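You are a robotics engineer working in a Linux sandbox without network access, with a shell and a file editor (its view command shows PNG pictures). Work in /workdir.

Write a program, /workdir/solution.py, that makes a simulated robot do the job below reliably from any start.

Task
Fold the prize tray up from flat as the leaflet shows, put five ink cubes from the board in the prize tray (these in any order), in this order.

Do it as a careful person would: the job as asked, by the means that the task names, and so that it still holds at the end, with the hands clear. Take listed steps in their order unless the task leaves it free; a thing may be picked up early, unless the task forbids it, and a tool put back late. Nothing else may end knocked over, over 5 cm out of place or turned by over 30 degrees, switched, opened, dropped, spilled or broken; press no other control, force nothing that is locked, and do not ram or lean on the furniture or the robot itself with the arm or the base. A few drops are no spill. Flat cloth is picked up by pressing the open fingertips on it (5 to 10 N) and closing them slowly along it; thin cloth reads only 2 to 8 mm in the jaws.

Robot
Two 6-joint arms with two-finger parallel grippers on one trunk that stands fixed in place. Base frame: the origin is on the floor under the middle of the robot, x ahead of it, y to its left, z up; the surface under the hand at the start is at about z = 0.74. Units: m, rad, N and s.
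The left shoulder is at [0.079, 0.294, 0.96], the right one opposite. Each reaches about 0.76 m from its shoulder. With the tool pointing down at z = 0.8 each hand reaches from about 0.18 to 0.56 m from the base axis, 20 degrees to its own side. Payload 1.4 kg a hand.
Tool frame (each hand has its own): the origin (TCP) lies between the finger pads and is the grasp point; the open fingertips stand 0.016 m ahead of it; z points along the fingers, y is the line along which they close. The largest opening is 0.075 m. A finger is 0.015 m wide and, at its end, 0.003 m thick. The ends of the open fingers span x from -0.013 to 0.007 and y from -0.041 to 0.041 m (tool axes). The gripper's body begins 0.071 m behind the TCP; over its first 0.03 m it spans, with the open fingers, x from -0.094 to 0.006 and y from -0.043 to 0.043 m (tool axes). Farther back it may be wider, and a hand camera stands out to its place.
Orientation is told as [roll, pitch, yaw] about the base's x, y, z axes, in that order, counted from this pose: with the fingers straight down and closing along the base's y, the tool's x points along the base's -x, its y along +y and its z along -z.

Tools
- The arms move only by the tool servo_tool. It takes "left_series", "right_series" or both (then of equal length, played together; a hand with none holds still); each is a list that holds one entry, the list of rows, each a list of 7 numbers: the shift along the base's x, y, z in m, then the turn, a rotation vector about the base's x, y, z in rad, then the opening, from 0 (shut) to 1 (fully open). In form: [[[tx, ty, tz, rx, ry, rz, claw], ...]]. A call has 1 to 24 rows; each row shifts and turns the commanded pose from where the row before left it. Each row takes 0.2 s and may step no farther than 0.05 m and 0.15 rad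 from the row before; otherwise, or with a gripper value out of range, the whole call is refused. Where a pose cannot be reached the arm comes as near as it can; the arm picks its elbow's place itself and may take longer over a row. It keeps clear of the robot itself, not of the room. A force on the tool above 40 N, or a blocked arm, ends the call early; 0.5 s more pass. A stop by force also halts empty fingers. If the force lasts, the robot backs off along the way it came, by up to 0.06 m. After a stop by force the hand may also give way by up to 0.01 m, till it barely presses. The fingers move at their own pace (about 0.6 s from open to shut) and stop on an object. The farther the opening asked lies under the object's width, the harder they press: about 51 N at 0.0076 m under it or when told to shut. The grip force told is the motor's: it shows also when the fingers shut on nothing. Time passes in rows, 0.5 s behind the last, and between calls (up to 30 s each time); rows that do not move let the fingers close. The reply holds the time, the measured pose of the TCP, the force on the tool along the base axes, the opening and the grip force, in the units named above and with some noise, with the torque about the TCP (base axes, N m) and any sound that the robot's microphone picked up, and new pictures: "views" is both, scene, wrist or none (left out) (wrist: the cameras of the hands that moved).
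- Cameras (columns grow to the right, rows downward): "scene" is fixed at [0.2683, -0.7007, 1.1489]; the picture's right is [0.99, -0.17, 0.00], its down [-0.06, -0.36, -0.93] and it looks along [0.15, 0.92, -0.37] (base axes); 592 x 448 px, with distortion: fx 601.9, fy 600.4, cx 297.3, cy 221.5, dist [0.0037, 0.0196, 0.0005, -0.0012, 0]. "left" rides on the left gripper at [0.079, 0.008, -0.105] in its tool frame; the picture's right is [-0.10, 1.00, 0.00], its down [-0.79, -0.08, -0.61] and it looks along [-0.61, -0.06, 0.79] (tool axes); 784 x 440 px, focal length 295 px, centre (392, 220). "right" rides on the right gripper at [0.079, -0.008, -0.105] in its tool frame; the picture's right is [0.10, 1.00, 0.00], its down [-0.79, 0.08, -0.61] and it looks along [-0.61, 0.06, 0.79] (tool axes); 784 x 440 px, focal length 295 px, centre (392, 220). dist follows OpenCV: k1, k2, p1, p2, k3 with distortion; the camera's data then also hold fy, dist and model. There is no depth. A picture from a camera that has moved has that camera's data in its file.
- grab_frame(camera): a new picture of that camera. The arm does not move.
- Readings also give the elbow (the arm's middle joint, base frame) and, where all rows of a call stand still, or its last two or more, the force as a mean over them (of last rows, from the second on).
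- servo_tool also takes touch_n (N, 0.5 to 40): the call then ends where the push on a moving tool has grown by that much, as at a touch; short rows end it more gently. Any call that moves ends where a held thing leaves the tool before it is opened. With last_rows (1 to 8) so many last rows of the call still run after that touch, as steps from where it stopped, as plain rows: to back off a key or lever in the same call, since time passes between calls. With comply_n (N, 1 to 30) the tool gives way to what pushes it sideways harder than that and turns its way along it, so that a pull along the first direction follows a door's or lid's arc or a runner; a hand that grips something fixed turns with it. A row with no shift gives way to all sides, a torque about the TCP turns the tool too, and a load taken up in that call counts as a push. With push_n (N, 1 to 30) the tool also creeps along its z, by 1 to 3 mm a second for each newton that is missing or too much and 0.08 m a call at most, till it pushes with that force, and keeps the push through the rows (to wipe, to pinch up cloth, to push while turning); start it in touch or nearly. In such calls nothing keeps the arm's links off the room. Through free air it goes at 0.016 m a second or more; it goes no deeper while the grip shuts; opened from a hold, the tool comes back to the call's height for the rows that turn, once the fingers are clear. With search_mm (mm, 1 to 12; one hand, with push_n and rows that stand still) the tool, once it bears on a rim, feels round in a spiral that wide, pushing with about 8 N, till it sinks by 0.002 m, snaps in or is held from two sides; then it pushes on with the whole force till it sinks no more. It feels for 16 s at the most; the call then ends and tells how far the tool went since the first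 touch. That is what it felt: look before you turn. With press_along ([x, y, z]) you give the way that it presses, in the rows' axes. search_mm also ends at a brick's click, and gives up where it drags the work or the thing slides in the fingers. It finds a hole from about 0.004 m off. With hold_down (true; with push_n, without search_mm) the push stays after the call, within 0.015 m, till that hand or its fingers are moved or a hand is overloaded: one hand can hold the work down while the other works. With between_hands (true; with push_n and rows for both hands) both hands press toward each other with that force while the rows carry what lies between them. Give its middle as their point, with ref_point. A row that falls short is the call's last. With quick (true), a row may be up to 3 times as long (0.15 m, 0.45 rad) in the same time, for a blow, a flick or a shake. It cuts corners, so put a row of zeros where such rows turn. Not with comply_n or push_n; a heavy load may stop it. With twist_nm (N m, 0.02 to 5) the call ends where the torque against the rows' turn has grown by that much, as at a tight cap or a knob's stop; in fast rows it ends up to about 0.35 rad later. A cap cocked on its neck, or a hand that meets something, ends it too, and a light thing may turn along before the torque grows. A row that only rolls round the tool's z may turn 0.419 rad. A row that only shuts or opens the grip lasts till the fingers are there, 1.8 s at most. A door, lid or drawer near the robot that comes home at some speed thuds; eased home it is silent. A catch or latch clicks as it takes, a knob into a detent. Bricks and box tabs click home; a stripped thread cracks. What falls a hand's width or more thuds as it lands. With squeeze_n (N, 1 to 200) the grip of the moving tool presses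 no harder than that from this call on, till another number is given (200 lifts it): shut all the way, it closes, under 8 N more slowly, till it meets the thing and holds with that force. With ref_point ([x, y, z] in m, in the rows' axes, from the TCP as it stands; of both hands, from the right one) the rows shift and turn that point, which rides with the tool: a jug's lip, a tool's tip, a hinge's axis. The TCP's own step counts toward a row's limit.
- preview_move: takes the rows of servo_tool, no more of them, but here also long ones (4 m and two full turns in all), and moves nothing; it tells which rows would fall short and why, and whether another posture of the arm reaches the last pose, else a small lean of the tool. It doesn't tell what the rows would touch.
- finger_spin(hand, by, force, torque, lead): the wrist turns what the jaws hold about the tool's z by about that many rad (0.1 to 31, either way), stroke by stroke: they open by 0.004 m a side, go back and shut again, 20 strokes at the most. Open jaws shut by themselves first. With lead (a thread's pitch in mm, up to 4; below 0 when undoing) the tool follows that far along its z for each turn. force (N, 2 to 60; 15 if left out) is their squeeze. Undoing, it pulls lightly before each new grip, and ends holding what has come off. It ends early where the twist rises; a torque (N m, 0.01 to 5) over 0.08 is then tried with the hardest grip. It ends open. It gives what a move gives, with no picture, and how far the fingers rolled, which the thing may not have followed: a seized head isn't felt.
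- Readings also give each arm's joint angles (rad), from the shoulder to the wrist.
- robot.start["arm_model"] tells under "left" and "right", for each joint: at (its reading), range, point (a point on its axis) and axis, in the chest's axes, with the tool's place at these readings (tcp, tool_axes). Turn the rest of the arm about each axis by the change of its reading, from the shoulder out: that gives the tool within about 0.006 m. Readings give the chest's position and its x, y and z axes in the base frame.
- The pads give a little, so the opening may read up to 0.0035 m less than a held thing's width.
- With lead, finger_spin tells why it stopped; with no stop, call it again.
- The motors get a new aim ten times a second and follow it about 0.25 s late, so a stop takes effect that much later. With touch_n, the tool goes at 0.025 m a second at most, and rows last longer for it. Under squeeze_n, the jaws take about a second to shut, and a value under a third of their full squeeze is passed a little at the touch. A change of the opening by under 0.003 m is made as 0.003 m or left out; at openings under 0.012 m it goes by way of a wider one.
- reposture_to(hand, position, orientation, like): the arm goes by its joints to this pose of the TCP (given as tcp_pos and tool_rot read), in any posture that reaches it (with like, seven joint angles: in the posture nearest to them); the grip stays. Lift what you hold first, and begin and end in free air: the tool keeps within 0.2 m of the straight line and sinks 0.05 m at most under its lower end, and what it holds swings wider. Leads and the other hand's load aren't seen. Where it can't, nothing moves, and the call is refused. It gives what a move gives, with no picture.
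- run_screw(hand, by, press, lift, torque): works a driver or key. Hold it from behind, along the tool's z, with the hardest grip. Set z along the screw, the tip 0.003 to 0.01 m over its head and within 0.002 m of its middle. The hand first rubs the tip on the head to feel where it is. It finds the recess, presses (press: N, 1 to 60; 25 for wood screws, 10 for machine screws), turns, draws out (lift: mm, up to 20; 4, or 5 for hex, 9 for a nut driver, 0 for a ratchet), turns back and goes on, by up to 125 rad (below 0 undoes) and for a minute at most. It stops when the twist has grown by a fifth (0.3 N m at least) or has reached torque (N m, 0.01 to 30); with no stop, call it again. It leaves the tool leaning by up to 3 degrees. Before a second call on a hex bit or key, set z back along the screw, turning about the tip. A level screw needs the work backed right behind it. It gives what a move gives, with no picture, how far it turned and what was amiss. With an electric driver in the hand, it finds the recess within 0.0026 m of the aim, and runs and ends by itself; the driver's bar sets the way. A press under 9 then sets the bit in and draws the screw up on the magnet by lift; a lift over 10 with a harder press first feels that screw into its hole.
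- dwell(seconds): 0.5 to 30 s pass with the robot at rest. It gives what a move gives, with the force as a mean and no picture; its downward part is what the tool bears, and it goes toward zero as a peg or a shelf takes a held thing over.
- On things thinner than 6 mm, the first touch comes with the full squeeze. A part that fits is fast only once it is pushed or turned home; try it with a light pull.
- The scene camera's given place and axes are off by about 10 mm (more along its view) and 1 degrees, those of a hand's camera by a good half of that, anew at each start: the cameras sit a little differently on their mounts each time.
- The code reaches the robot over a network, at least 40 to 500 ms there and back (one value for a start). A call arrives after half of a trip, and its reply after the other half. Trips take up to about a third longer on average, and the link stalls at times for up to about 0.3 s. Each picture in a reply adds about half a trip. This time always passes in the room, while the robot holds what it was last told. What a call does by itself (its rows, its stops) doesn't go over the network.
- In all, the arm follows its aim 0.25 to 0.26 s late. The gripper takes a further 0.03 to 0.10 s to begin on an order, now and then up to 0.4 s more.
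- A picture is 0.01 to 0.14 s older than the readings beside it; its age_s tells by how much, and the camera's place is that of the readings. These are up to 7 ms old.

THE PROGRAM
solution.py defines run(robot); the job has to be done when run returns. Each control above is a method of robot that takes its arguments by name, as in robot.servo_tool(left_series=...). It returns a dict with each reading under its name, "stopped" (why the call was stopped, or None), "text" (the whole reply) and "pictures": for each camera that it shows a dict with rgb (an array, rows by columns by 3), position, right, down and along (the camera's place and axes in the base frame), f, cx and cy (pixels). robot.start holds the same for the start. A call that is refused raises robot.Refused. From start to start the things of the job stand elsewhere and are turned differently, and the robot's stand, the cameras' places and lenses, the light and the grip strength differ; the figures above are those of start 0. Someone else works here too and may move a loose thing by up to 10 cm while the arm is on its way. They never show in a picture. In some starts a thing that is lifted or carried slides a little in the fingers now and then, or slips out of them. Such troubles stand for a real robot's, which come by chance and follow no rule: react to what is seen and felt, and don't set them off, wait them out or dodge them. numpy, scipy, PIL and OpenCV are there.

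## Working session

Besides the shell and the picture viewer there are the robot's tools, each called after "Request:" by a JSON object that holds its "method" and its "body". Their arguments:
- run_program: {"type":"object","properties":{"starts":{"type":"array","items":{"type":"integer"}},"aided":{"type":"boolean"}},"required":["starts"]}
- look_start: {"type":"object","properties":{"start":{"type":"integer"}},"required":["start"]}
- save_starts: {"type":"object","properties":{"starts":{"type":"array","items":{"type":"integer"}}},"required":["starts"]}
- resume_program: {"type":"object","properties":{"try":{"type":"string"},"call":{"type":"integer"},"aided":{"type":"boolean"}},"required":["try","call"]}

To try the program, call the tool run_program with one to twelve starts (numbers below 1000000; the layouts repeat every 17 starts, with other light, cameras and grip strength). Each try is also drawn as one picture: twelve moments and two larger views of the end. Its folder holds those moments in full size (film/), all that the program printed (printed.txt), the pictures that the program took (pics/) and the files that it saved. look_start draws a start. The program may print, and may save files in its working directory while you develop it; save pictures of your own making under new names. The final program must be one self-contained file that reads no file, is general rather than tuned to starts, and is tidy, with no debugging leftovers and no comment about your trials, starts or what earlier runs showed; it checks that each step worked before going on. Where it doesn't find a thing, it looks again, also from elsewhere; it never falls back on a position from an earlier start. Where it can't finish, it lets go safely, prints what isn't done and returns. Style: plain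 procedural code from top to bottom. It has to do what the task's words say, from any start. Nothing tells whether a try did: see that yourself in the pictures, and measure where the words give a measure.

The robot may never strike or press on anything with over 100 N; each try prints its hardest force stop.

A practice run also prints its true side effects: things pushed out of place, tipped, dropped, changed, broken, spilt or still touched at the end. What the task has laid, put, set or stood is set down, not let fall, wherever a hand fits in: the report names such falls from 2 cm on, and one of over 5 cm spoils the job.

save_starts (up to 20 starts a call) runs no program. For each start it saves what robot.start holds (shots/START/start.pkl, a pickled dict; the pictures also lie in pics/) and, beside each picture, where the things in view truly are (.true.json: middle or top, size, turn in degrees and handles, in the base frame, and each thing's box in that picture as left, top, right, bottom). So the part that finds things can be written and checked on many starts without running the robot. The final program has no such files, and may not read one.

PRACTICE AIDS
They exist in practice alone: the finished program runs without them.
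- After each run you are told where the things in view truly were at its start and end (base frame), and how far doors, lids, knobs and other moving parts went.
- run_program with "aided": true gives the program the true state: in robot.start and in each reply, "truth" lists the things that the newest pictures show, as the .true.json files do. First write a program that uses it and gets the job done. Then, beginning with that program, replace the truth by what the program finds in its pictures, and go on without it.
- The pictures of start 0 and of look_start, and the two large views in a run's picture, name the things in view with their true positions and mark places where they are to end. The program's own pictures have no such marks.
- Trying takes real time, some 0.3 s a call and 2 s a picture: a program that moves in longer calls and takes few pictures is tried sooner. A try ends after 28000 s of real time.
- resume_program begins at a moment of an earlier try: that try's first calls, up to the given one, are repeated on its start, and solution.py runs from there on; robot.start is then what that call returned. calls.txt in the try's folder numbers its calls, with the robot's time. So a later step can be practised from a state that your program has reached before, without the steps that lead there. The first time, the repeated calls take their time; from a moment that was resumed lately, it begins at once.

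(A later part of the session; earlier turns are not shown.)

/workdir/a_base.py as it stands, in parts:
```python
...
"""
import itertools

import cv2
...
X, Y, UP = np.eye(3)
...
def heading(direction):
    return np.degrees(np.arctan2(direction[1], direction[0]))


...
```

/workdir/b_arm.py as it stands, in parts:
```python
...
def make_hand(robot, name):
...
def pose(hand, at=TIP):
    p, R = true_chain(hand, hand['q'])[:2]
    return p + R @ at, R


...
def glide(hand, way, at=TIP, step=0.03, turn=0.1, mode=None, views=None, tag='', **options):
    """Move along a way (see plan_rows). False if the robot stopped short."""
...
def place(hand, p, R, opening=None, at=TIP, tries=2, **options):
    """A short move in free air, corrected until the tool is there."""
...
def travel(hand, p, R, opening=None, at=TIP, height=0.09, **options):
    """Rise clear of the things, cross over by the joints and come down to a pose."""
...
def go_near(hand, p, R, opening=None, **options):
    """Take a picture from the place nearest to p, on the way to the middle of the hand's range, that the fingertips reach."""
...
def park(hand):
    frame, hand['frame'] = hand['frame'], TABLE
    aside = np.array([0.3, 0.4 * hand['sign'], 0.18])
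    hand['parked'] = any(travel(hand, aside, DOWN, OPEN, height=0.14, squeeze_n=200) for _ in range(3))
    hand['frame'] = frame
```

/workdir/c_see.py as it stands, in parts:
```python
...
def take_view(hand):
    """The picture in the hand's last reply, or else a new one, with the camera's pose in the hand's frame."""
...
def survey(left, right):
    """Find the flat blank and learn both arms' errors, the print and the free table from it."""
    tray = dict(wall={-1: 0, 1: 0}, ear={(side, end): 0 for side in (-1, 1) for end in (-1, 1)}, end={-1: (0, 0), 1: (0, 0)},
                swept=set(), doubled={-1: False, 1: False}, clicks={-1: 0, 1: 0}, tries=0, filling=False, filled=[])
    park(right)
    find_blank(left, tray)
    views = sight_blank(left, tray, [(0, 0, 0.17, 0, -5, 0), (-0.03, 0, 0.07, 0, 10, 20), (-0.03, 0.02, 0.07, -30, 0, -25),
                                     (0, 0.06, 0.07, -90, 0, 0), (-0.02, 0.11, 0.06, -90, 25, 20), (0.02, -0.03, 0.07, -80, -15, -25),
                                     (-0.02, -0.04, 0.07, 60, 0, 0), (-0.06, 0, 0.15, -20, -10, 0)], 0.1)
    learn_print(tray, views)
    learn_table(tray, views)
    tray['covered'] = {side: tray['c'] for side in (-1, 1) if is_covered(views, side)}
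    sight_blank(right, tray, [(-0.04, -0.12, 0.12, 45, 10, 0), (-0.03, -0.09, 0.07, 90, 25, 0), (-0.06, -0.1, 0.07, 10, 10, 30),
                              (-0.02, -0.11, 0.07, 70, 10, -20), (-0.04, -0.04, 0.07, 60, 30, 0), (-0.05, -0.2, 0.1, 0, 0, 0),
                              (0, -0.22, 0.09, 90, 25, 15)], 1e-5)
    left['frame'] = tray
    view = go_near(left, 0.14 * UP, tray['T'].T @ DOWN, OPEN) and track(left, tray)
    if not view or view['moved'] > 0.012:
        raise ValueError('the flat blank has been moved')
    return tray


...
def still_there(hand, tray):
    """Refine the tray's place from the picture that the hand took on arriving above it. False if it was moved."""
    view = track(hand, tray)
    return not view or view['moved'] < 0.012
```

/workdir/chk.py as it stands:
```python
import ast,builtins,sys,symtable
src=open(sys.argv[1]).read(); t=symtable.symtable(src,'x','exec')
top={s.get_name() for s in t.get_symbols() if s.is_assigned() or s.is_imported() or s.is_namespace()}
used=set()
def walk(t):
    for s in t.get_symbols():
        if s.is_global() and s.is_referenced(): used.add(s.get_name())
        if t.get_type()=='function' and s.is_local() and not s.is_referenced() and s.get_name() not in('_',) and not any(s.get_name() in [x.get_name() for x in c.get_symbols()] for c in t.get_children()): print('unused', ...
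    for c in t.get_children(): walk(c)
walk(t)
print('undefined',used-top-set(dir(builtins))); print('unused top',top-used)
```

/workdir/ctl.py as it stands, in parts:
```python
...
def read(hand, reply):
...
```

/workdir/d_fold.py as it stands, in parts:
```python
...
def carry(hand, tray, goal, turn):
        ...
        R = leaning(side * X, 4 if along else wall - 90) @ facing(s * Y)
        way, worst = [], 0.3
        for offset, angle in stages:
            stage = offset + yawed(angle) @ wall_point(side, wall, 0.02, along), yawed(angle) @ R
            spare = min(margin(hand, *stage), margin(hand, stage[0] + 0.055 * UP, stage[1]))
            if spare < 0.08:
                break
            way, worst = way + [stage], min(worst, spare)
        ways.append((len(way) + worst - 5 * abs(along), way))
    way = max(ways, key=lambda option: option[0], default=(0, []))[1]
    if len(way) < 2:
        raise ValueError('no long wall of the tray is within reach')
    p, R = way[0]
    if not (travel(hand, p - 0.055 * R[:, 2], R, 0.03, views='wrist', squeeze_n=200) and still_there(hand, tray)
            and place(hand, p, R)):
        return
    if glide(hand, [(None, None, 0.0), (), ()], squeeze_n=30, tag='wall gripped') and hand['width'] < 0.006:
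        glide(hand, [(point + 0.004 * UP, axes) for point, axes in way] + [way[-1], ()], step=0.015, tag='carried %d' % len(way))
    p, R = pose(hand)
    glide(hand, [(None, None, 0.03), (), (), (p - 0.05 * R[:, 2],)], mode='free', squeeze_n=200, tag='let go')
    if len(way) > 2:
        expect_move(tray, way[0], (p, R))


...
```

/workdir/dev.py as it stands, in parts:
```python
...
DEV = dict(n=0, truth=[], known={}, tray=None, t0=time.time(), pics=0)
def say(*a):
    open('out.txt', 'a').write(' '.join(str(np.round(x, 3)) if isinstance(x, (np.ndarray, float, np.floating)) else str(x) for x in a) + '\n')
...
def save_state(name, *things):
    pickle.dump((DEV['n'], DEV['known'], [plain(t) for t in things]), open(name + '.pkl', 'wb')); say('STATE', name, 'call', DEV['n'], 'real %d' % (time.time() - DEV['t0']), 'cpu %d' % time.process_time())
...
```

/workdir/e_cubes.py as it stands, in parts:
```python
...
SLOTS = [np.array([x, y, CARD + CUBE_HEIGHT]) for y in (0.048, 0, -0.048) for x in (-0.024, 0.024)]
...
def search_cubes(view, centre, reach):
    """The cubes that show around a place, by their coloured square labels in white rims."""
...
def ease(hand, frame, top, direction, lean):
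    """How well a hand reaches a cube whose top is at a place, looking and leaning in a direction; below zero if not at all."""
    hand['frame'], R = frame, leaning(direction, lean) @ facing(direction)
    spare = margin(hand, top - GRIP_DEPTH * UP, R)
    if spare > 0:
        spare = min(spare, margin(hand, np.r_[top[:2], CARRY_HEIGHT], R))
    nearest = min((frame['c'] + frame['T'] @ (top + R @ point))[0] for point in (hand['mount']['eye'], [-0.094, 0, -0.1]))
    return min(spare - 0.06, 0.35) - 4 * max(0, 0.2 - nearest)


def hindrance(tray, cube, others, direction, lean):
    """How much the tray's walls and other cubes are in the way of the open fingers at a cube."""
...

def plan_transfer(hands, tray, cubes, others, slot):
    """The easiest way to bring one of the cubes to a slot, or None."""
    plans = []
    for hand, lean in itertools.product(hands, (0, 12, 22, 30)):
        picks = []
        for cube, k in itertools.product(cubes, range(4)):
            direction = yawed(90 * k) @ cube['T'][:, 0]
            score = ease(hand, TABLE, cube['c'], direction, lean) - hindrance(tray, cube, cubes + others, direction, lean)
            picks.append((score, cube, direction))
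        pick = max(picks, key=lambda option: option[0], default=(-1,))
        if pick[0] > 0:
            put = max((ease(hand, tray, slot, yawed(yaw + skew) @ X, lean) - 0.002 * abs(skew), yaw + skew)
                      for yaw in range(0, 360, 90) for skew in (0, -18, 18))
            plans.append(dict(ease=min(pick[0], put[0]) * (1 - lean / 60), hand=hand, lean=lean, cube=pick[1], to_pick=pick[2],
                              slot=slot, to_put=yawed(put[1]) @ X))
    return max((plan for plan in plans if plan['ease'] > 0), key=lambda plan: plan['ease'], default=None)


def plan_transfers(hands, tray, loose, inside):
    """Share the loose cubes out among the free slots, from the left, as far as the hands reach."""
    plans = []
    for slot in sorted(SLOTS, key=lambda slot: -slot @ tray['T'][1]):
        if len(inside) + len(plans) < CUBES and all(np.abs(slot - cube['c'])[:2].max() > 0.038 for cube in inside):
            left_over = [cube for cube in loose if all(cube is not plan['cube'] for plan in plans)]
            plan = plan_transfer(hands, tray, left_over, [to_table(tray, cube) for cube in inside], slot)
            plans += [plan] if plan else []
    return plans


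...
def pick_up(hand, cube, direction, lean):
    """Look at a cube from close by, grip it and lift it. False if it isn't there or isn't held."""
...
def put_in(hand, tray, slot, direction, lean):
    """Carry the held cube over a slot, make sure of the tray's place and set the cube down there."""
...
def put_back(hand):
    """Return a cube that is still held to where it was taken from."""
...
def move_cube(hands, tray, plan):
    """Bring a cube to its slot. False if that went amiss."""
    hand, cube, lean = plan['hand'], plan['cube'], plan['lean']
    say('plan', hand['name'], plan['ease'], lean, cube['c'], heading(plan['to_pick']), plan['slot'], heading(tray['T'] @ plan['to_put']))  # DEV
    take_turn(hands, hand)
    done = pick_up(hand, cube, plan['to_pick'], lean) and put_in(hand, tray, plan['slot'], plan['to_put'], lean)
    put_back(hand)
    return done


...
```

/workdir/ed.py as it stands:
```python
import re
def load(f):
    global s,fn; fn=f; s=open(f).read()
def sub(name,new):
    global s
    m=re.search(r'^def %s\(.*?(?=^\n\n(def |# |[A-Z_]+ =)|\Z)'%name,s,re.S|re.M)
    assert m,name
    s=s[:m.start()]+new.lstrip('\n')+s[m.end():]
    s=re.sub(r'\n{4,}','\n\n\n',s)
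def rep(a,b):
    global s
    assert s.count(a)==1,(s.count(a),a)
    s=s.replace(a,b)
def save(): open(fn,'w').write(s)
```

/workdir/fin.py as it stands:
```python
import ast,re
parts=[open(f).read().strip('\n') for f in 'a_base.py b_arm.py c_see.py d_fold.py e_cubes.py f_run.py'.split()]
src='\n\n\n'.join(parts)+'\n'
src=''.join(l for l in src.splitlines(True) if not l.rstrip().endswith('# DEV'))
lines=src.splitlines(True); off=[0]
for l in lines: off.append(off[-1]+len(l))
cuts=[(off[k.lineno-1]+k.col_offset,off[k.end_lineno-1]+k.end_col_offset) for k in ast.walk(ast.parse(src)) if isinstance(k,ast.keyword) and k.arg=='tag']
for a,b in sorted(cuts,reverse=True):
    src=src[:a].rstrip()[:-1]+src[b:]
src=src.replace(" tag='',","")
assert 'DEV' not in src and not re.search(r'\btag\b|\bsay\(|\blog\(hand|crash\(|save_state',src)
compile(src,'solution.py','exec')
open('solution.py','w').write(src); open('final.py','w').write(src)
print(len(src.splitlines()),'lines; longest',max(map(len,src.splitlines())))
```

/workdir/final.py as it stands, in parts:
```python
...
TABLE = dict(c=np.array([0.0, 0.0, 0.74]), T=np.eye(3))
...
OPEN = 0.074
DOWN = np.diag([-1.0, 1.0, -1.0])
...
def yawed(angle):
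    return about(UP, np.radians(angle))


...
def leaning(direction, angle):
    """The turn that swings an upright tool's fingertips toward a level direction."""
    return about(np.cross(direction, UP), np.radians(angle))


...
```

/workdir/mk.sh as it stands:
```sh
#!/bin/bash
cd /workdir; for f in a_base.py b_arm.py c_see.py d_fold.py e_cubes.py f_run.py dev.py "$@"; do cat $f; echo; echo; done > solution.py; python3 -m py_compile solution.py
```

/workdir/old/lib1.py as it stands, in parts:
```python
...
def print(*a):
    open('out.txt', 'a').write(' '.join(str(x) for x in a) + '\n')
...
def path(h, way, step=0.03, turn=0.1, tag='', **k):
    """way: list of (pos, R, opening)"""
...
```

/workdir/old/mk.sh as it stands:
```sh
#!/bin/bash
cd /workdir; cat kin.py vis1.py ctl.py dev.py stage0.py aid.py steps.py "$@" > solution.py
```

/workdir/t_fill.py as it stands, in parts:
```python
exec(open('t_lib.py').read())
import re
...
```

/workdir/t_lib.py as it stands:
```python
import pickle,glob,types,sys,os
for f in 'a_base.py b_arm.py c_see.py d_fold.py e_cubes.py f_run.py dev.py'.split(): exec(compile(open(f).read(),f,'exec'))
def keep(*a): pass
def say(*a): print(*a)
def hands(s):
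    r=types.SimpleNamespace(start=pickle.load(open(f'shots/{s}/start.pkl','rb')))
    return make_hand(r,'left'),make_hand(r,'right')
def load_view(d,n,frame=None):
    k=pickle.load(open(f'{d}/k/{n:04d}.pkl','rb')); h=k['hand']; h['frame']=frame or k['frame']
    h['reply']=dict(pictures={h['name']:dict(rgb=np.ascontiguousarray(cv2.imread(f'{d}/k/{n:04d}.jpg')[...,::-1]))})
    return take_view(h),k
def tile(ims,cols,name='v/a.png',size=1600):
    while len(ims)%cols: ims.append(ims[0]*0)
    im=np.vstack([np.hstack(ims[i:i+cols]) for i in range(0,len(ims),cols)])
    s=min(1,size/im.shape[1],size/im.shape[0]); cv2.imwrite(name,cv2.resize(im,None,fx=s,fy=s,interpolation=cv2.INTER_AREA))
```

```bash
cd /workdir; ls runs/080_start105; ls runs/080_start105/pics | wc -l; ls runs/080_start105/pics | tail -8; ls runs/080_start105/pics | grep right | grep png | tr '\n' ' ' | cut -c1-1500; cat runs/080_start105/pics/$(ls runs/080_start105/pics | grep json | tail -1)
```

```text
calls.txt
film
film.png
pics
printed.txt
solution.py
1392
992_right.json
992_right.png
993_right.json
993_right.png
994_right.json
994_right.png
995_right.json
995_right.png
000_right.png 015_right.png 017_right.png 018_right.png 020_right.png 021_right.png 023_right.png 024_right.png 1008_right.png 1009_right.png 1010_right.png 1011_right.png 1012_right.png 1024_right.png 1025_right.png 1026_right.png 1027_right.png 1028_right.png 1040_right.png 1041_right.png 1042_right.png 1043_right.png 1044_right.png 1058_right.png 1059_right.png 1060_right.png 1061_right.png 1062_right.png 1074_right.png 1075_right.png 1076_right.png 1077_right.png 1078_right.png 1090_right.png 1091_right.png 1092_right.png 1093_right.png 1094_right.png 1106_right.png 1107_right.png 1108_right.png 1109_right.png 1110_right.png 1121_right.png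 1122_right.png 1123_right.png 1124_right.png 1125_right.png 1137_right.png 1138_right.png 1139_right.png 1140_right.png 1141_right.png 1153_right.png 1154_right.png 1155_right.png 1156_right.png 1157_right.png 1170_right.png 1171_right.png 1172_right.png 1173_right.png 1174_right.png 1186_right.png 1187_right.png 1188_right.png 1189_right.png 1190_right.png 1203_right.png 1204_right.png 1205_right.png 1206_right.png 1207_right.png 1219_right.png 1220_right.png 1221_right.png 1222_right.png 1223_right.png 1235_right.png 1236_right.png 1237_right.png 1238_right.png 1239_right.png 1251_right.png 1252_right.png 1253_right.png 1254_right.png 1256_right.png 1268_right.png 1269_right.png 1270_right.png 1271_right.png 1272_right.png 1284_right.png 1285_right.png 1286_right.png 1287_right.png 1288_right.png 1300_right.png 1301_right.png 1302_rig
{"position": [0.1914, -0.1836, 0.8968], "right": [0.2057, 0.9777, -0.0411], "down": [0.4982, -0.0686, 0.8643], "along": [0.8423, -0.1983, -0.5013], "f": 295.4, "cx": 392.0, "cy": 220.0, "age_s": 0.1}
```

```bash
cd /workdir; python3 - <<'E'
exec(open('t_lib.py').read())
import json
d='runs/080_start105/pics/'
fs=sorted(glob.glob(d+'*.png'),key=lambda f:int(os.path.basename(f).split('_')[0]))
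sel=[f for f in fs if 1000<=int(os.path.basename(f).split('_')[0])<=1024]
ims=[]
for f in sel:
    j=json.load(open(f[:-3]+'json')); print(os.path.basename(f), j['position'], j['along'])
    im=cv2.imread(f); cv2.putText(im,os.path.basename(f),(10,30),0,1,(0,0,255),2); ims.append(im)
tile(ims[:12],3)
E
```

```text
1002_left.png [0.3019, 0.1686, 0.9845] [0.5413, -0.0926, -0.8358]
1003_left.png [0.343, 0.2152, 1.0049] [0.3123, -0.0932, -0.9454]
1004_left.png [0.3299, 0.1615, 1.004] [0.3141, -0.0881, -0.9453]
1005_left.png [0.2643, 0.1691, 0.9786] [0.6195, -0.0866, -0.7802]
1008_right.png [0.3065, -0.1358, 0.9995] [0.6137, 0.0638, -0.7869]
1009_right.png [0.396, -0.2016, 0.9829] [0.7678, 0.0577, -0.6382]
1010_right.png [0.3713, -0.0373, 0.9809] [0.7654, 0.0631, -0.6405]
1011_right.png [0.2559, -0.179, 1.0109] [0.3734, 0.0492, -0.9263]
1012_right.png [0.1905, -0.184, 0.9003] [0.8482, -0.1905, -0.4941]
1019_left.png [0.3034, 0.1691, 0.9886] [0.5405, -0.0963, -0.8359]
1020_left.png [0.3406, 0.2128, 1.0059] [0.3136, -0.0873, -0.9455]
1021_left.png [0.3297, 0.1628, 1.0034] [0.31, -0.0941, -0.946]
1022_left.png [0.2669, 0.1713, 0.9765] [0.6251, -0.0883, -0.7755]
1024_right.png [0.3094, -0.1379, 0.9983] [0.614, 0.063, -0.7868]
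```

View /workdir/v/a.png

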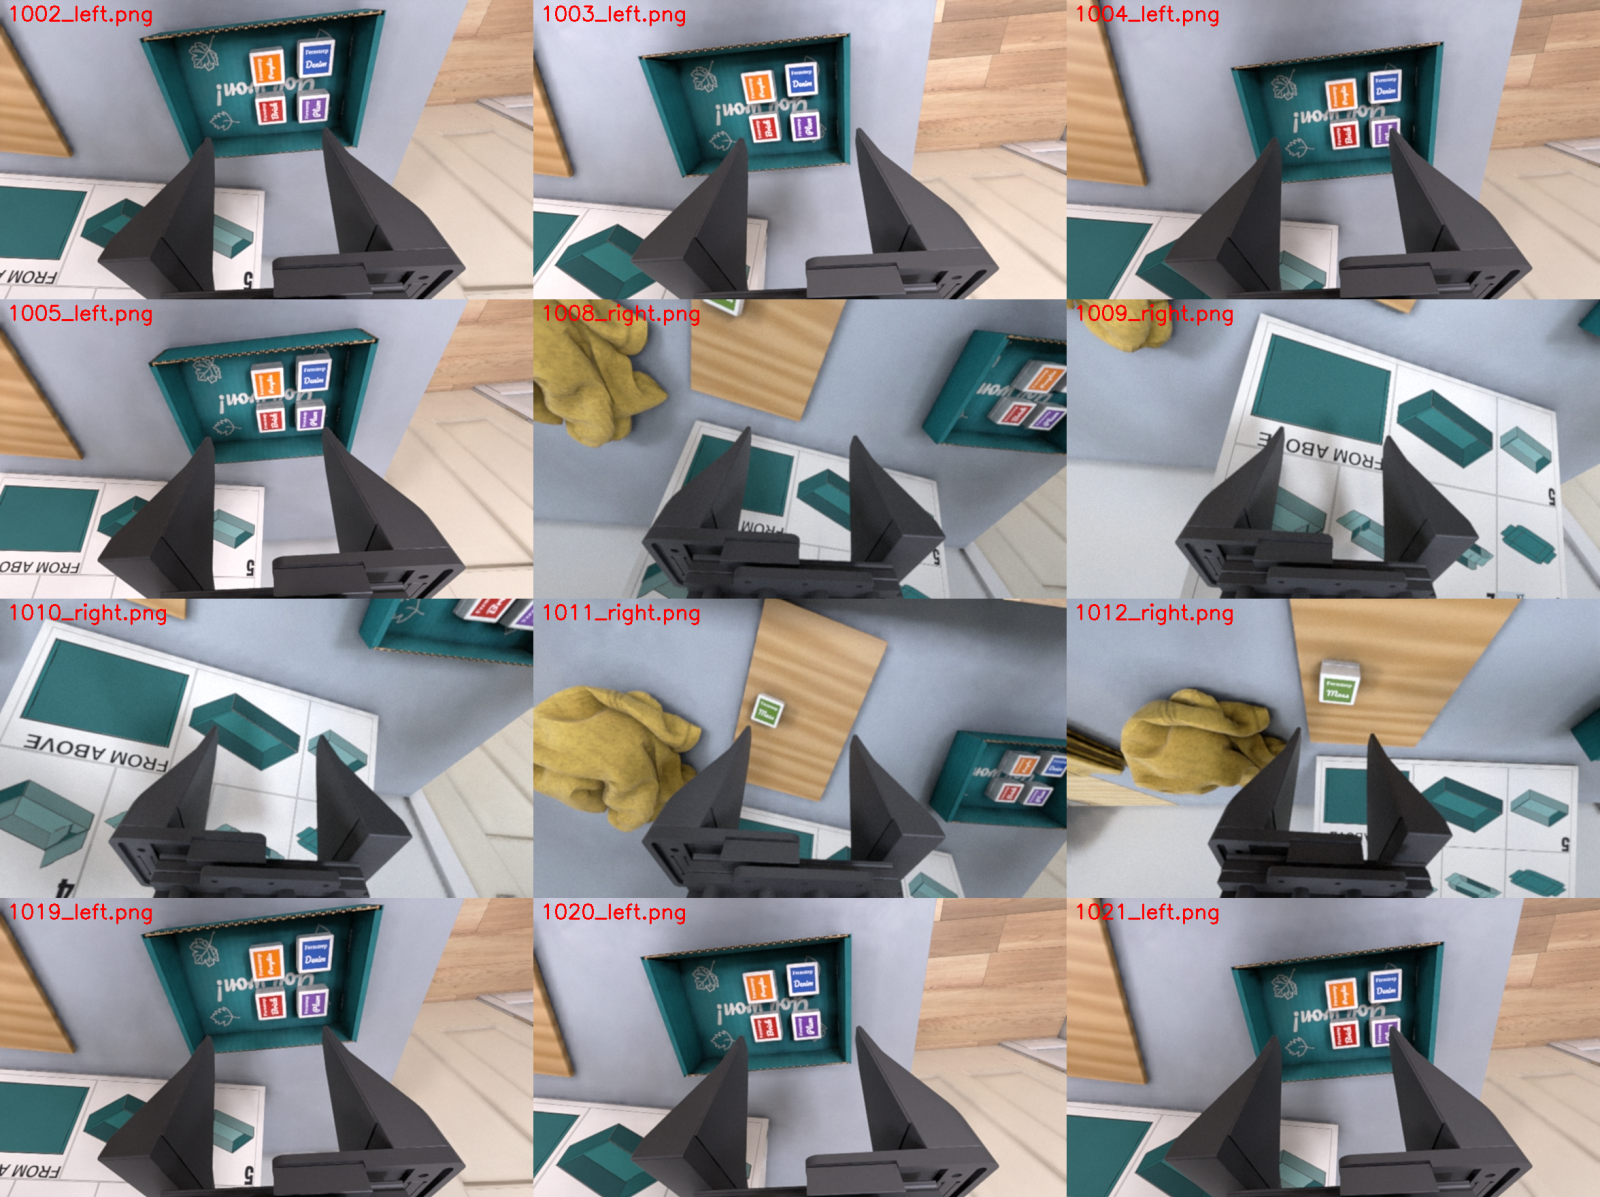

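```bash
cd /workdir; sed -n '1010,1020p' runs/080_start105/calls.txt; cat > x105.py <<'E'
def run(robot):
    hands = left, right = make_hand(robot, 'left'), make_hand(robot, 'right')
    tray = survey(left, right); DEV['cubes'] = True
    save_state('cal', left, right, tray)
    park(left)
    cube = dict(c=np.array([0.308, -0.213, 0.03]), T=yawed(-16))
    right['frame'] = TABLE
    go_near(right, np.array([0.31, -0.18, 0.14]), leaning(X, -15) @ DOWN, OPEN, height=0.12, squeeze_n=200)
    seen = search_cubes(take_view(right), cube['c'], 0.05); say([c['c'] for c in seen])
    cube = min(seen, key=lambda c: np.linalg.norm(c['c'] - cube['c']))
    d = max((yawed(90 * k) @ cube['T'][:, 0] for k in range(4)), key=lambda a: a[0])
    for lean in (0, 12, 22, 30):
        say(lean, [round(ease(right, TABLE, cube['c'], yawed(90 * k) @ d, lean), 2) for k in range(4)])
    say('picked', pick_up(right, cube, d, 22))
    put_back(right)
E
./mk.sh x105.py
```

```text
1010 2278.4 s servo_tool
1011 2279.6 s servo_tool
1012 2280.8 s servo_tool
1013 2283.9 s servo_tool
1014 2287.2 s servo_tool
1015 2289.6 s servo_tool
1016 2291.9 s servo_tool
1017 2294.4 s servo_tool
1018 2297.8 s servo_tool
1019 2301.1 s servo_tool
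1020 2303.9 s servo_tool
```

Request:
{"method": "run_program", "body": {"starts": [105], "aided": true}}

```text
start 105: the program ran to its end; ended at 87 s after 27 calls; force stops 0; side effects: none; picture: runs/081_start105/film.png
truly, at the start (base frame, m): prize tray middle [0.371, 0.154, 0.741], turned 85.0 degrees; ink cube middle [0.402, -0.154, 0.76], turned 73.0 degrees; prize tray inside top [0.367, 0.154, 0.742], turned 85.0 degrees; ink cube middle [0.308, -0.213, 0.76], turned 74.0 degrees; ink cube middle [0.324, -0.137, 0.76], turned 80.0 degrees; ink cube middle [0.238, -0.158, 0.76], turned 82.0 degrees; ink cube middle [0.386, -0.23, 0.76], turned 81.0 degrees; prize tray left outer wall middle [0.36, 0.036, 0.741], turned to 0.0 degrees (shut 90.0, open 0.0); prize tray left back ear middle [0.276, 0.041, 0.741], turned to 0.0 degrees (shut 90.0, open 0.0); prize tray left wall top middle [0.358, 0.012, 0.741], turned to 0.0 degrees (shut 90.0, open 0.0); board middle [0.316, -0.175, 0.745], turned 78.0 degrees; prize tray back wall middle [0.286, 0.162, 0.741], turned to 0.0 degrees (shut 90.0, open 0.0); prize tray left inner wall middle [0.356, -0.012, 0.741], turned to 0.0 degrees (shut 90.0, open 0.0); prize tray left front ear middle [0.443, 0.026, 0.741], turned to 0.0 degrees (shut 90.0, open 0.0); leaf-stamped t-shirt middle [0.398, -0.406, 0.77], its own corners (two of the hem, then the upper outer ends) [[0.417, -0.358, 0.742], [0.412, -0.423, 0.741], [0.415, -0.49, 0.741], [0.359, -0.344, 0.741]], the middle of its top edge [0.387, -0.459, 0.767], 21% lying open; prize tray front wall middle [0.456, 0.146, 0.741], turned to 0.0 degrees (shut 90.0, open 0.0)
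truly, at the end (base frame, m): prize tray middle [0.371, 0.154, 0.741], turned 85.0 degrees; ink cube middle [0.402, -0.154, 0.76], turned 73.0 degrees; prize tray inside top [0.367, 0.154, 0.742], turned 85.0 degrees; ink cube middle [0.308, -0.213, 0.76], turned 74.0 degrees; ink cube middle [0.324, -0.137, 0.76], turned 80.0 degrees; ink cube middle [0.238, -0.158, 0.76], turned 82.0 degrees; ink cube middle [0.386, -0.23, 0.76], turned 81.0 degrees; board middle [0.316, -0.175, 0.745], turned 78.0 degrees; prize tray left inner wall middle [0.356, -0.012, 0.741], turned to 0.0 degrees (shut 90.0, open 0.0); leaf-stamped t-shirt middle [0.398, -0.406, 0.77], its own corners (two of the hem, then the upper outer ends) [[0.417, -0.358, 0.742], [0.412, -0.423, 0.741], [0.415, -0.49, 0.741], [0.359, -0.344, 0.741]], the middle of its top edge [0.387, -0.459, 0.767], 21% lying open; prize tray right back ear middle [0.298, 0.282, 0.741], turned to 0.0 degrees (shut 90.0, open 0.0); prize tray right inner wall middle [0.386, 0.319, 0.741], turned to 0.0 degrees (shut 90.0, open 0.0); prize tray right wall top middle [0.384, 0.296, 0.741], turned to 0.0 degrees (shut 90.0, open 0.0); prize tray left wall top middle [0.358, 0.012, 0.741], turned to 0.0 degrees (shut 90.0, open 0.0); prize tray right outer wall middle [0.382, 0.271, 0.741], turned to 0.0 degrees (shut 90.0, open 0.0); prize tray left back ear middle [0.276, 0.041, 0.741], turned to 0.0 degrees (shut 90.0, open 0.0)
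truly, parts that move: prize tray left outer wall turns from 90 (shut) to 0 (open) degrees: 0 at the start, 0 to 0 on the way, 0 at the end; prize tray left back ear turns from 90 (shut) to 0 (open) degrees: 0 at the start, 0 to 0 on the way, 0 at the end; prize tray left wall top turns from 90 (shut) to 0 (open) degrees: 0 at the start, 0 to 0 on the way, 0 at the end; prize tray back wall turns from 90 (shut) to 0 (open) degrees: 0 at the start, 0 to 0 on the way, 0 at the end; prize tray left inner wall turns from 90 (shut) to 0 (open) degrees: 0 at the start, 0 to 0 on the way, 0 at the end; prize tray left front ear turns from 90 (shut) to 0 (open) degrees: 0 at the start, 0 to 0 on the way, 0 at the end; prize tray front wall turns from 90 (shut) to 0 (open) degrees: 0 at the start, 0 to 0 on the way, 0 at the end; prize tray right outer wall turns from 90 (shut) to 0 (open) degrees: 0 at the start, 0 to 0 on the way, 0 at the end
```

```bash
cd /workdir; b=$(ls runs | sort | tail -1); grep -v "^sight" runs/$b/out.txt | cut -c1-300
```

```text
find 0.745 [-0.052  0.076  0.   ] -14.0
STATE cal call 19 real 49 cpu 7
[array([ 0.31415809, -0.21741671,  0.02732886])]
0 [0.35, 0.35, np.float64(-0.37), np.float64(-0.06)]
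12 [0.35, 0.35, np.float64(-0.49), np.float64(-0.2)]
22 [np.float64(0.35), 0.35, np.float64(-0.59), np.float64(-0.33)]
30 [np.float64(0.28), 0.35, np.float64(-0.66), np.float64(-0.43)]
22 cube [ 317.027 -217.432   26.344] [ 314.158 -217.417   27.329] 0.289
25 at cube r at 318,-217,27 e 1,1,14 F 2,-1,0 w50.0   right hand out of reach, approached as far as the arm can: row 2 (row 2: the arm would meet the robot's body; short by 0.004 m and 0.0 rad) | 371,154,85 402,-154,30 308,-213,30 324,-137,30 238,-158,30 386,-230,30
27 lifted r at 316,-218,72 e -2,-1,-3 F -0,-1,-3 w50.0   | 371,154,85 402,-154,30 308,-213,30 324,-137,30 238,-158,30 386,-230,30
picked False
```

```bash
cd /workdir; cat > e1.py <<'E'
exec(open('ed.py').read())
load('a_base.py')
rep("import itertools\n", "import collections\nimport itertools\n")
save()
load('c_see.py')
rep("tries=0, filling=False, filled=[])", "tries=0, setbacks=collections.Counter(),\n                filling=False, filled=[])")
save()
load('d_fold.py')
rep('''        ways.append((len(way) + worst - 5 * abs(along), way))
    way = max(ways, key=lambda option: option[0], default=(0, []))[1]
    if len(way) < 2:
        raise ValueError('no long wall of the tray is within reach')
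    p, R = way[0]
    if not (travel(hand, p - 0.055 * R[:, 2], R, 0.03, views='wrist', squeeze_n=200) and still_there(hand, tray)
            and place(hand, p, R)):
        return
    if glide(hand, [(None, None, 0.0), (), ()], squeeze_n=30, tag='wall gripped') and hand['width'] < 0.006:
        glide(hand, [(point + 0.004 * UP, axes) for point, axes in way] + [way[-1], ()], step=0.015, tag='carried %d' % len(way))
    p, R = pose(hand)
''','''        if len(way) > 1:
            ways.append(((len(way) + worst - 5 * abs(along)) * 0.7 ** tray['setbacks'][side, along, s], (side, along, s), way))
    if not ways:
        raise ValueError('no long wall of the tray is within reach')
    _, grip, way = max(ways, key=lambda option: option[0])
    p, R = way[0]
    tray['setbacks'][grip] += 1  # until it has worked
    if not (travel(hand, p - 0.055 * R[:, 2], R, 0.03, views='wrist', squeeze_n=200) and still_there(hand, tray)
            and place(hand, p, R)):
        return
    if (glide(hand, [(None, None, 0.0), (), ()], squeeze_n=30, tag='wall gripped') and hand['width'] < 0.006
            and glide(hand, [(point + 0.004 * UP, axes) for point, axes in way] + [way[-1], ()], step=0.015, tag='carried %d' % len(way))):
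        tray['setbacks'][grip] = 0
    p, R = pose(hand)
''')
save()
load('e_cubes.py')
rep("    return min(spare - 0.06, 0.35) - 4 * max(0, 0.2 - nearest)\n", "    return min(spare - 0.06, 0.35) - 4 * max(0, 0.2 - nearest) - 2 * np.clip(0.23 - nearest, 0, 0.03)\n")
sub('plan_transfer','''
def manner(step, hand, direction):
    return step, hand['name'], round(heading(direction) / 45) % 8


def plan_transfer(hands, tray, cubes, others, slot):
    """The easiest way to bring one of the cubes to a slot, or None. What has gone amiss before counts for less."""
    plans = []
    for hand, lean in itertools.product(hands, (0, 12, 22, 30)):
        picks, puts = [], []
        for cube, k in itertools.product(cubes, range(4)):
            direction = yawed(90 * k) @ cube['T'][:, 0]
            score = ease(hand, TABLE, cube['c'], direction, lean) - hindrance(tray, cube, cubes + others, direction, lean)
            picks.append((score * 0.5 ** tray['setbacks'][manner('pick', hand, direction)], direction, cube))
        pick = max(picks, key=lambda option: option[0], default=(-1,))
        if pick[0] > 0:
            for yaw, skew in itertools.product(range(0, 360, 90), (0, -18, 18)):
                direction = yawed(yaw + skew) @ X
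                score = ease(hand, tray, slot, direction, lean) - 0.002 * abs(skew)
                puts.append((score * 0.5 ** tray['setbacks'][manner('put', hand, direction)], direction))
            put = max(puts, key=lambda option: option[0])
            plans.append(dict(ease=min(pick[0], put[0]) * (1 - lean / 60), hand=hand, lean=lean, cube=pick[2], to_pick=pick[1],
                              slot=slot, to_put=put[1]))
    return max((plan for plan in plans if plan['ease'] > 0), key=lambda plan: plan['ease'], default=None)
''')
rep('''    for slot in sorted(SLOTS, key=lambda slot: -slot @ tray['T'][1]):
''','''    for slot in sorted(SLOTS, key=lambda slot: (tray['setbacks'][tuple(slot)] // 2, -slot @ tray['T'][1])):
''')
rep('''    done = pick_up(hand, cube, plan['to_pick'], lean) and put_in(hand, tray, plan['slot'], plan['to_put'], lean)
    put_back(hand)
    return done
''','''    if not pick_up(hand, cube, plan['to_pick'], lean):
        setbacks = [manner('pick', hand, plan['to_pick'])]
    elif not put_in(hand, tray, plan['slot'], plan['to_put'], lean):
        setbacks = [manner('put', hand, plan['to_put']), tuple(plan['slot'])]
    else:
        return True
    tray['setbacks'].update(setbacks)
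    put_back(hand)
    return False
''')
save()
E
python3 e1.py; ./mk.sh; grep -h "^[0-9]* cube \[" runs/07[0-5]_start*/out.txt | python3 -c "
import sys,re,numpy as np
n=0
for l in sys.stdin:
    v=[np.array(x.split(),float) for x in re.findall(r'\[([^\]]*)\]',l)]; n+=1
    if np.linalg.norm((v[0]-v[1])[:2])>10: print(l.strip())
print(n)"; grep -h "^tray p" runs/07[0-5]_start*/out.txt | awk '{gsub(/[\[\]]/," "); if ($4*$4+$5*$5>400) print}' | head -20
```

```text
513 cube [434.022 -50.363  30.267] [427.998 -19.262  28.752] 0.306
221
tray p0.36 0.50   -8. -52.  -8.0
tray p0.36 0.50   -8. -54.  -8.0
tray p0.36 0.52   5. 38.  -5.0
tray p0.27 0.68   0. 35.  -1.0
tray p0.27 0.64   0. 38.  1.0
tray p0.29 0.64   4. 40.  -2.0
tray p0.30 0.77    2. -21.  1.0
tray p0.22 0.69  -1. 28.  0.0
tray p0.24 0.77   -2. -21.  0.0
tray p0.27 0.67   2. 36.  -2.0
tray p0.27 0.65   2. 37.  -2.0
tray p0.28 0.64  -0. 38.  1.0
tray p0.27 0.68   0. 36.  -1.0
tray p0.29 0.64  -1. 36.  1.0
tray p0.27 0.77    1. -21.  1.0
tray p0.29 0.64   5. 40.  -1.0
tray p0.47 0.47  -0. 22.  -2.5
```

```bash
cd /workdir && python3 fin.py && python3 chk.py final.py | grep -v genexpr | grep -v ^unused; awk 'length>135 {print FILENAME": "FNR": "length}' final.py; wc -l final.py; diff final_080.py final.py
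```

```text
1595 lines; longest 136
undefined set()
final.py: 1296: 136
1595 final.py
6a7
> import collections
600c601,602
<                 swept=set(), doubled={-1: False, 1: False}, clicks={-1: 0, 1: 0}, tries=0, filling=False, filled=[])
---
>                 swept=set(), doubled={-1: False, 1: False}, clicks={-1: 0, 1: 0}, tries=0, setbacks=collections.Counter(),
>                 filling=False, filled=[])
808,810c810,812
<         ways.append((len(way) + worst - 5 * abs(along), way))
<     way = max(ways, key=lambda option: option[0], default=(0, []))[1]
<     if len(way) < 2:
---
>         if len(way) > 1:
>             ways.append(((len(way) + worst - 5 * abs(along)) * 0.7 ** tray['setbacks'][side, along, s], (side, along, s), way))
>     if not ways:
811a814
>     _, grip, way = max(ways, key=lambda option: option[0])
812a816
>     tray['setbacks'][grip] += 1  # until it has worked
816,817c820,822
<     if glide(hand, [(None, None, 0.0), (), ()], squeeze_n=30) and hand['width'] < 0.006:
<         glide(hand, [(point + 0.004 * UP, axes) for point, axes in way] + [way[-1], ()], step=0.015)
---
>     if (glide(hand, [(None, None, 0.0), (), ()], squeeze_n=30) and hand['width'] < 0.006
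>             and glide(hand, [(point + 0.004 * UP, axes) for point, axes in way] + [way[-1], ()], step=0.015)):
>         tray['setbacks'][grip] = 0
1366c1371
<     return min(spare - 0.06, 0.35) - 4 * max(0, 0.2 - nearest)
---
>     return min(spare - 0.06, 0.35) - 4 * max(0, 0.2 - nearest) - 2 * np.clip(0.23 - nearest, 0, 0.03)
1379a1385,1388
> def manner(step, hand, direction):
>     return step, hand['name'], round(heading(direction) / 45) % 8
> 
> 
1381c1390
<     """The easiest way to bring one of the cubes to a slot, or None."""
---
>     """The easiest way to bring one of the cubes to a slot, or None. What has gone amiss before counts for less."""
1384c1393
<         picks = []
---
>         picks, puts = [], []
1388c1397
<             picks.append((score, cube, direction))
---
>             picks.append((score * 0.5 ** tray['setbacks'][manner('pick', hand, direction)], direction, cube))
1391,1394c1400,1406
<             put = max((ease(hand, tray, slot, yawed(yaw + skew) @ X, lean) - 0.002 * abs(skew), yaw + skew)
<                       for yaw in range(0, 360, 90) for skew in (0, -18, 18))
<             plans.append(dict(ease=min(pick[0], put[0]) * (1 - lean / 60), hand=hand, lean=lean, cube=pick[1], to_pick=pick[2],
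<                               slot=slot, to_put=yawed(put[1]) @ X))
---
>             for yaw, skew in itertools.product(range(0, 360, 90), (0, -18, 18)):
>                 direction = yawed(yaw + skew) @ X
>                 score = ease(hand, tray, slot, direction, lean) - 0.002 * abs(skew)
>                 puts.append((score * 0.5 ** tray['setbacks'][manner('put', hand, direction)], direction))
>             put = max(puts, key=lambda option: option[0])
>             plans.append(dict(ease=min(pick[0], put[0]) * (1 - lean / 60), hand=hand, lean=lean, cube=pick[2], to_pick=pick[1],
>                               slot=slot, to_put=put[1]))
1401c1413
<     for slot in sorted(SLOTS, key=lambda slot: -slot @ tray['T'][1]):
---
>     for slot in sorted(SLOTS, key=lambda slot: (tray['setbacks'][tuple(slot)] // 2, -slot @ tray['T'][1])):
1501c1513,1519
<     done = pick_up(hand, cube, plan['to_pick'], lean) and put_in(hand, tray, plan['slot'], plan['to_put'], lean)
---
>     if not pick_up(hand, cube, plan['to_pick'], lean):
>         setbacks = [manner('pick', hand, plan['to_pick'])]
>     elif not put_in(hand, tray, plan['slot'], plan['to_put'], lean):
>         setbacks = [manner('put', hand, plan['to_put']), tuple(plan['slot'])]
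>     else:
>         return True
>     tray['setbacks'].update(setbacks)
1503c1521
<     return done
---
>     return False
```

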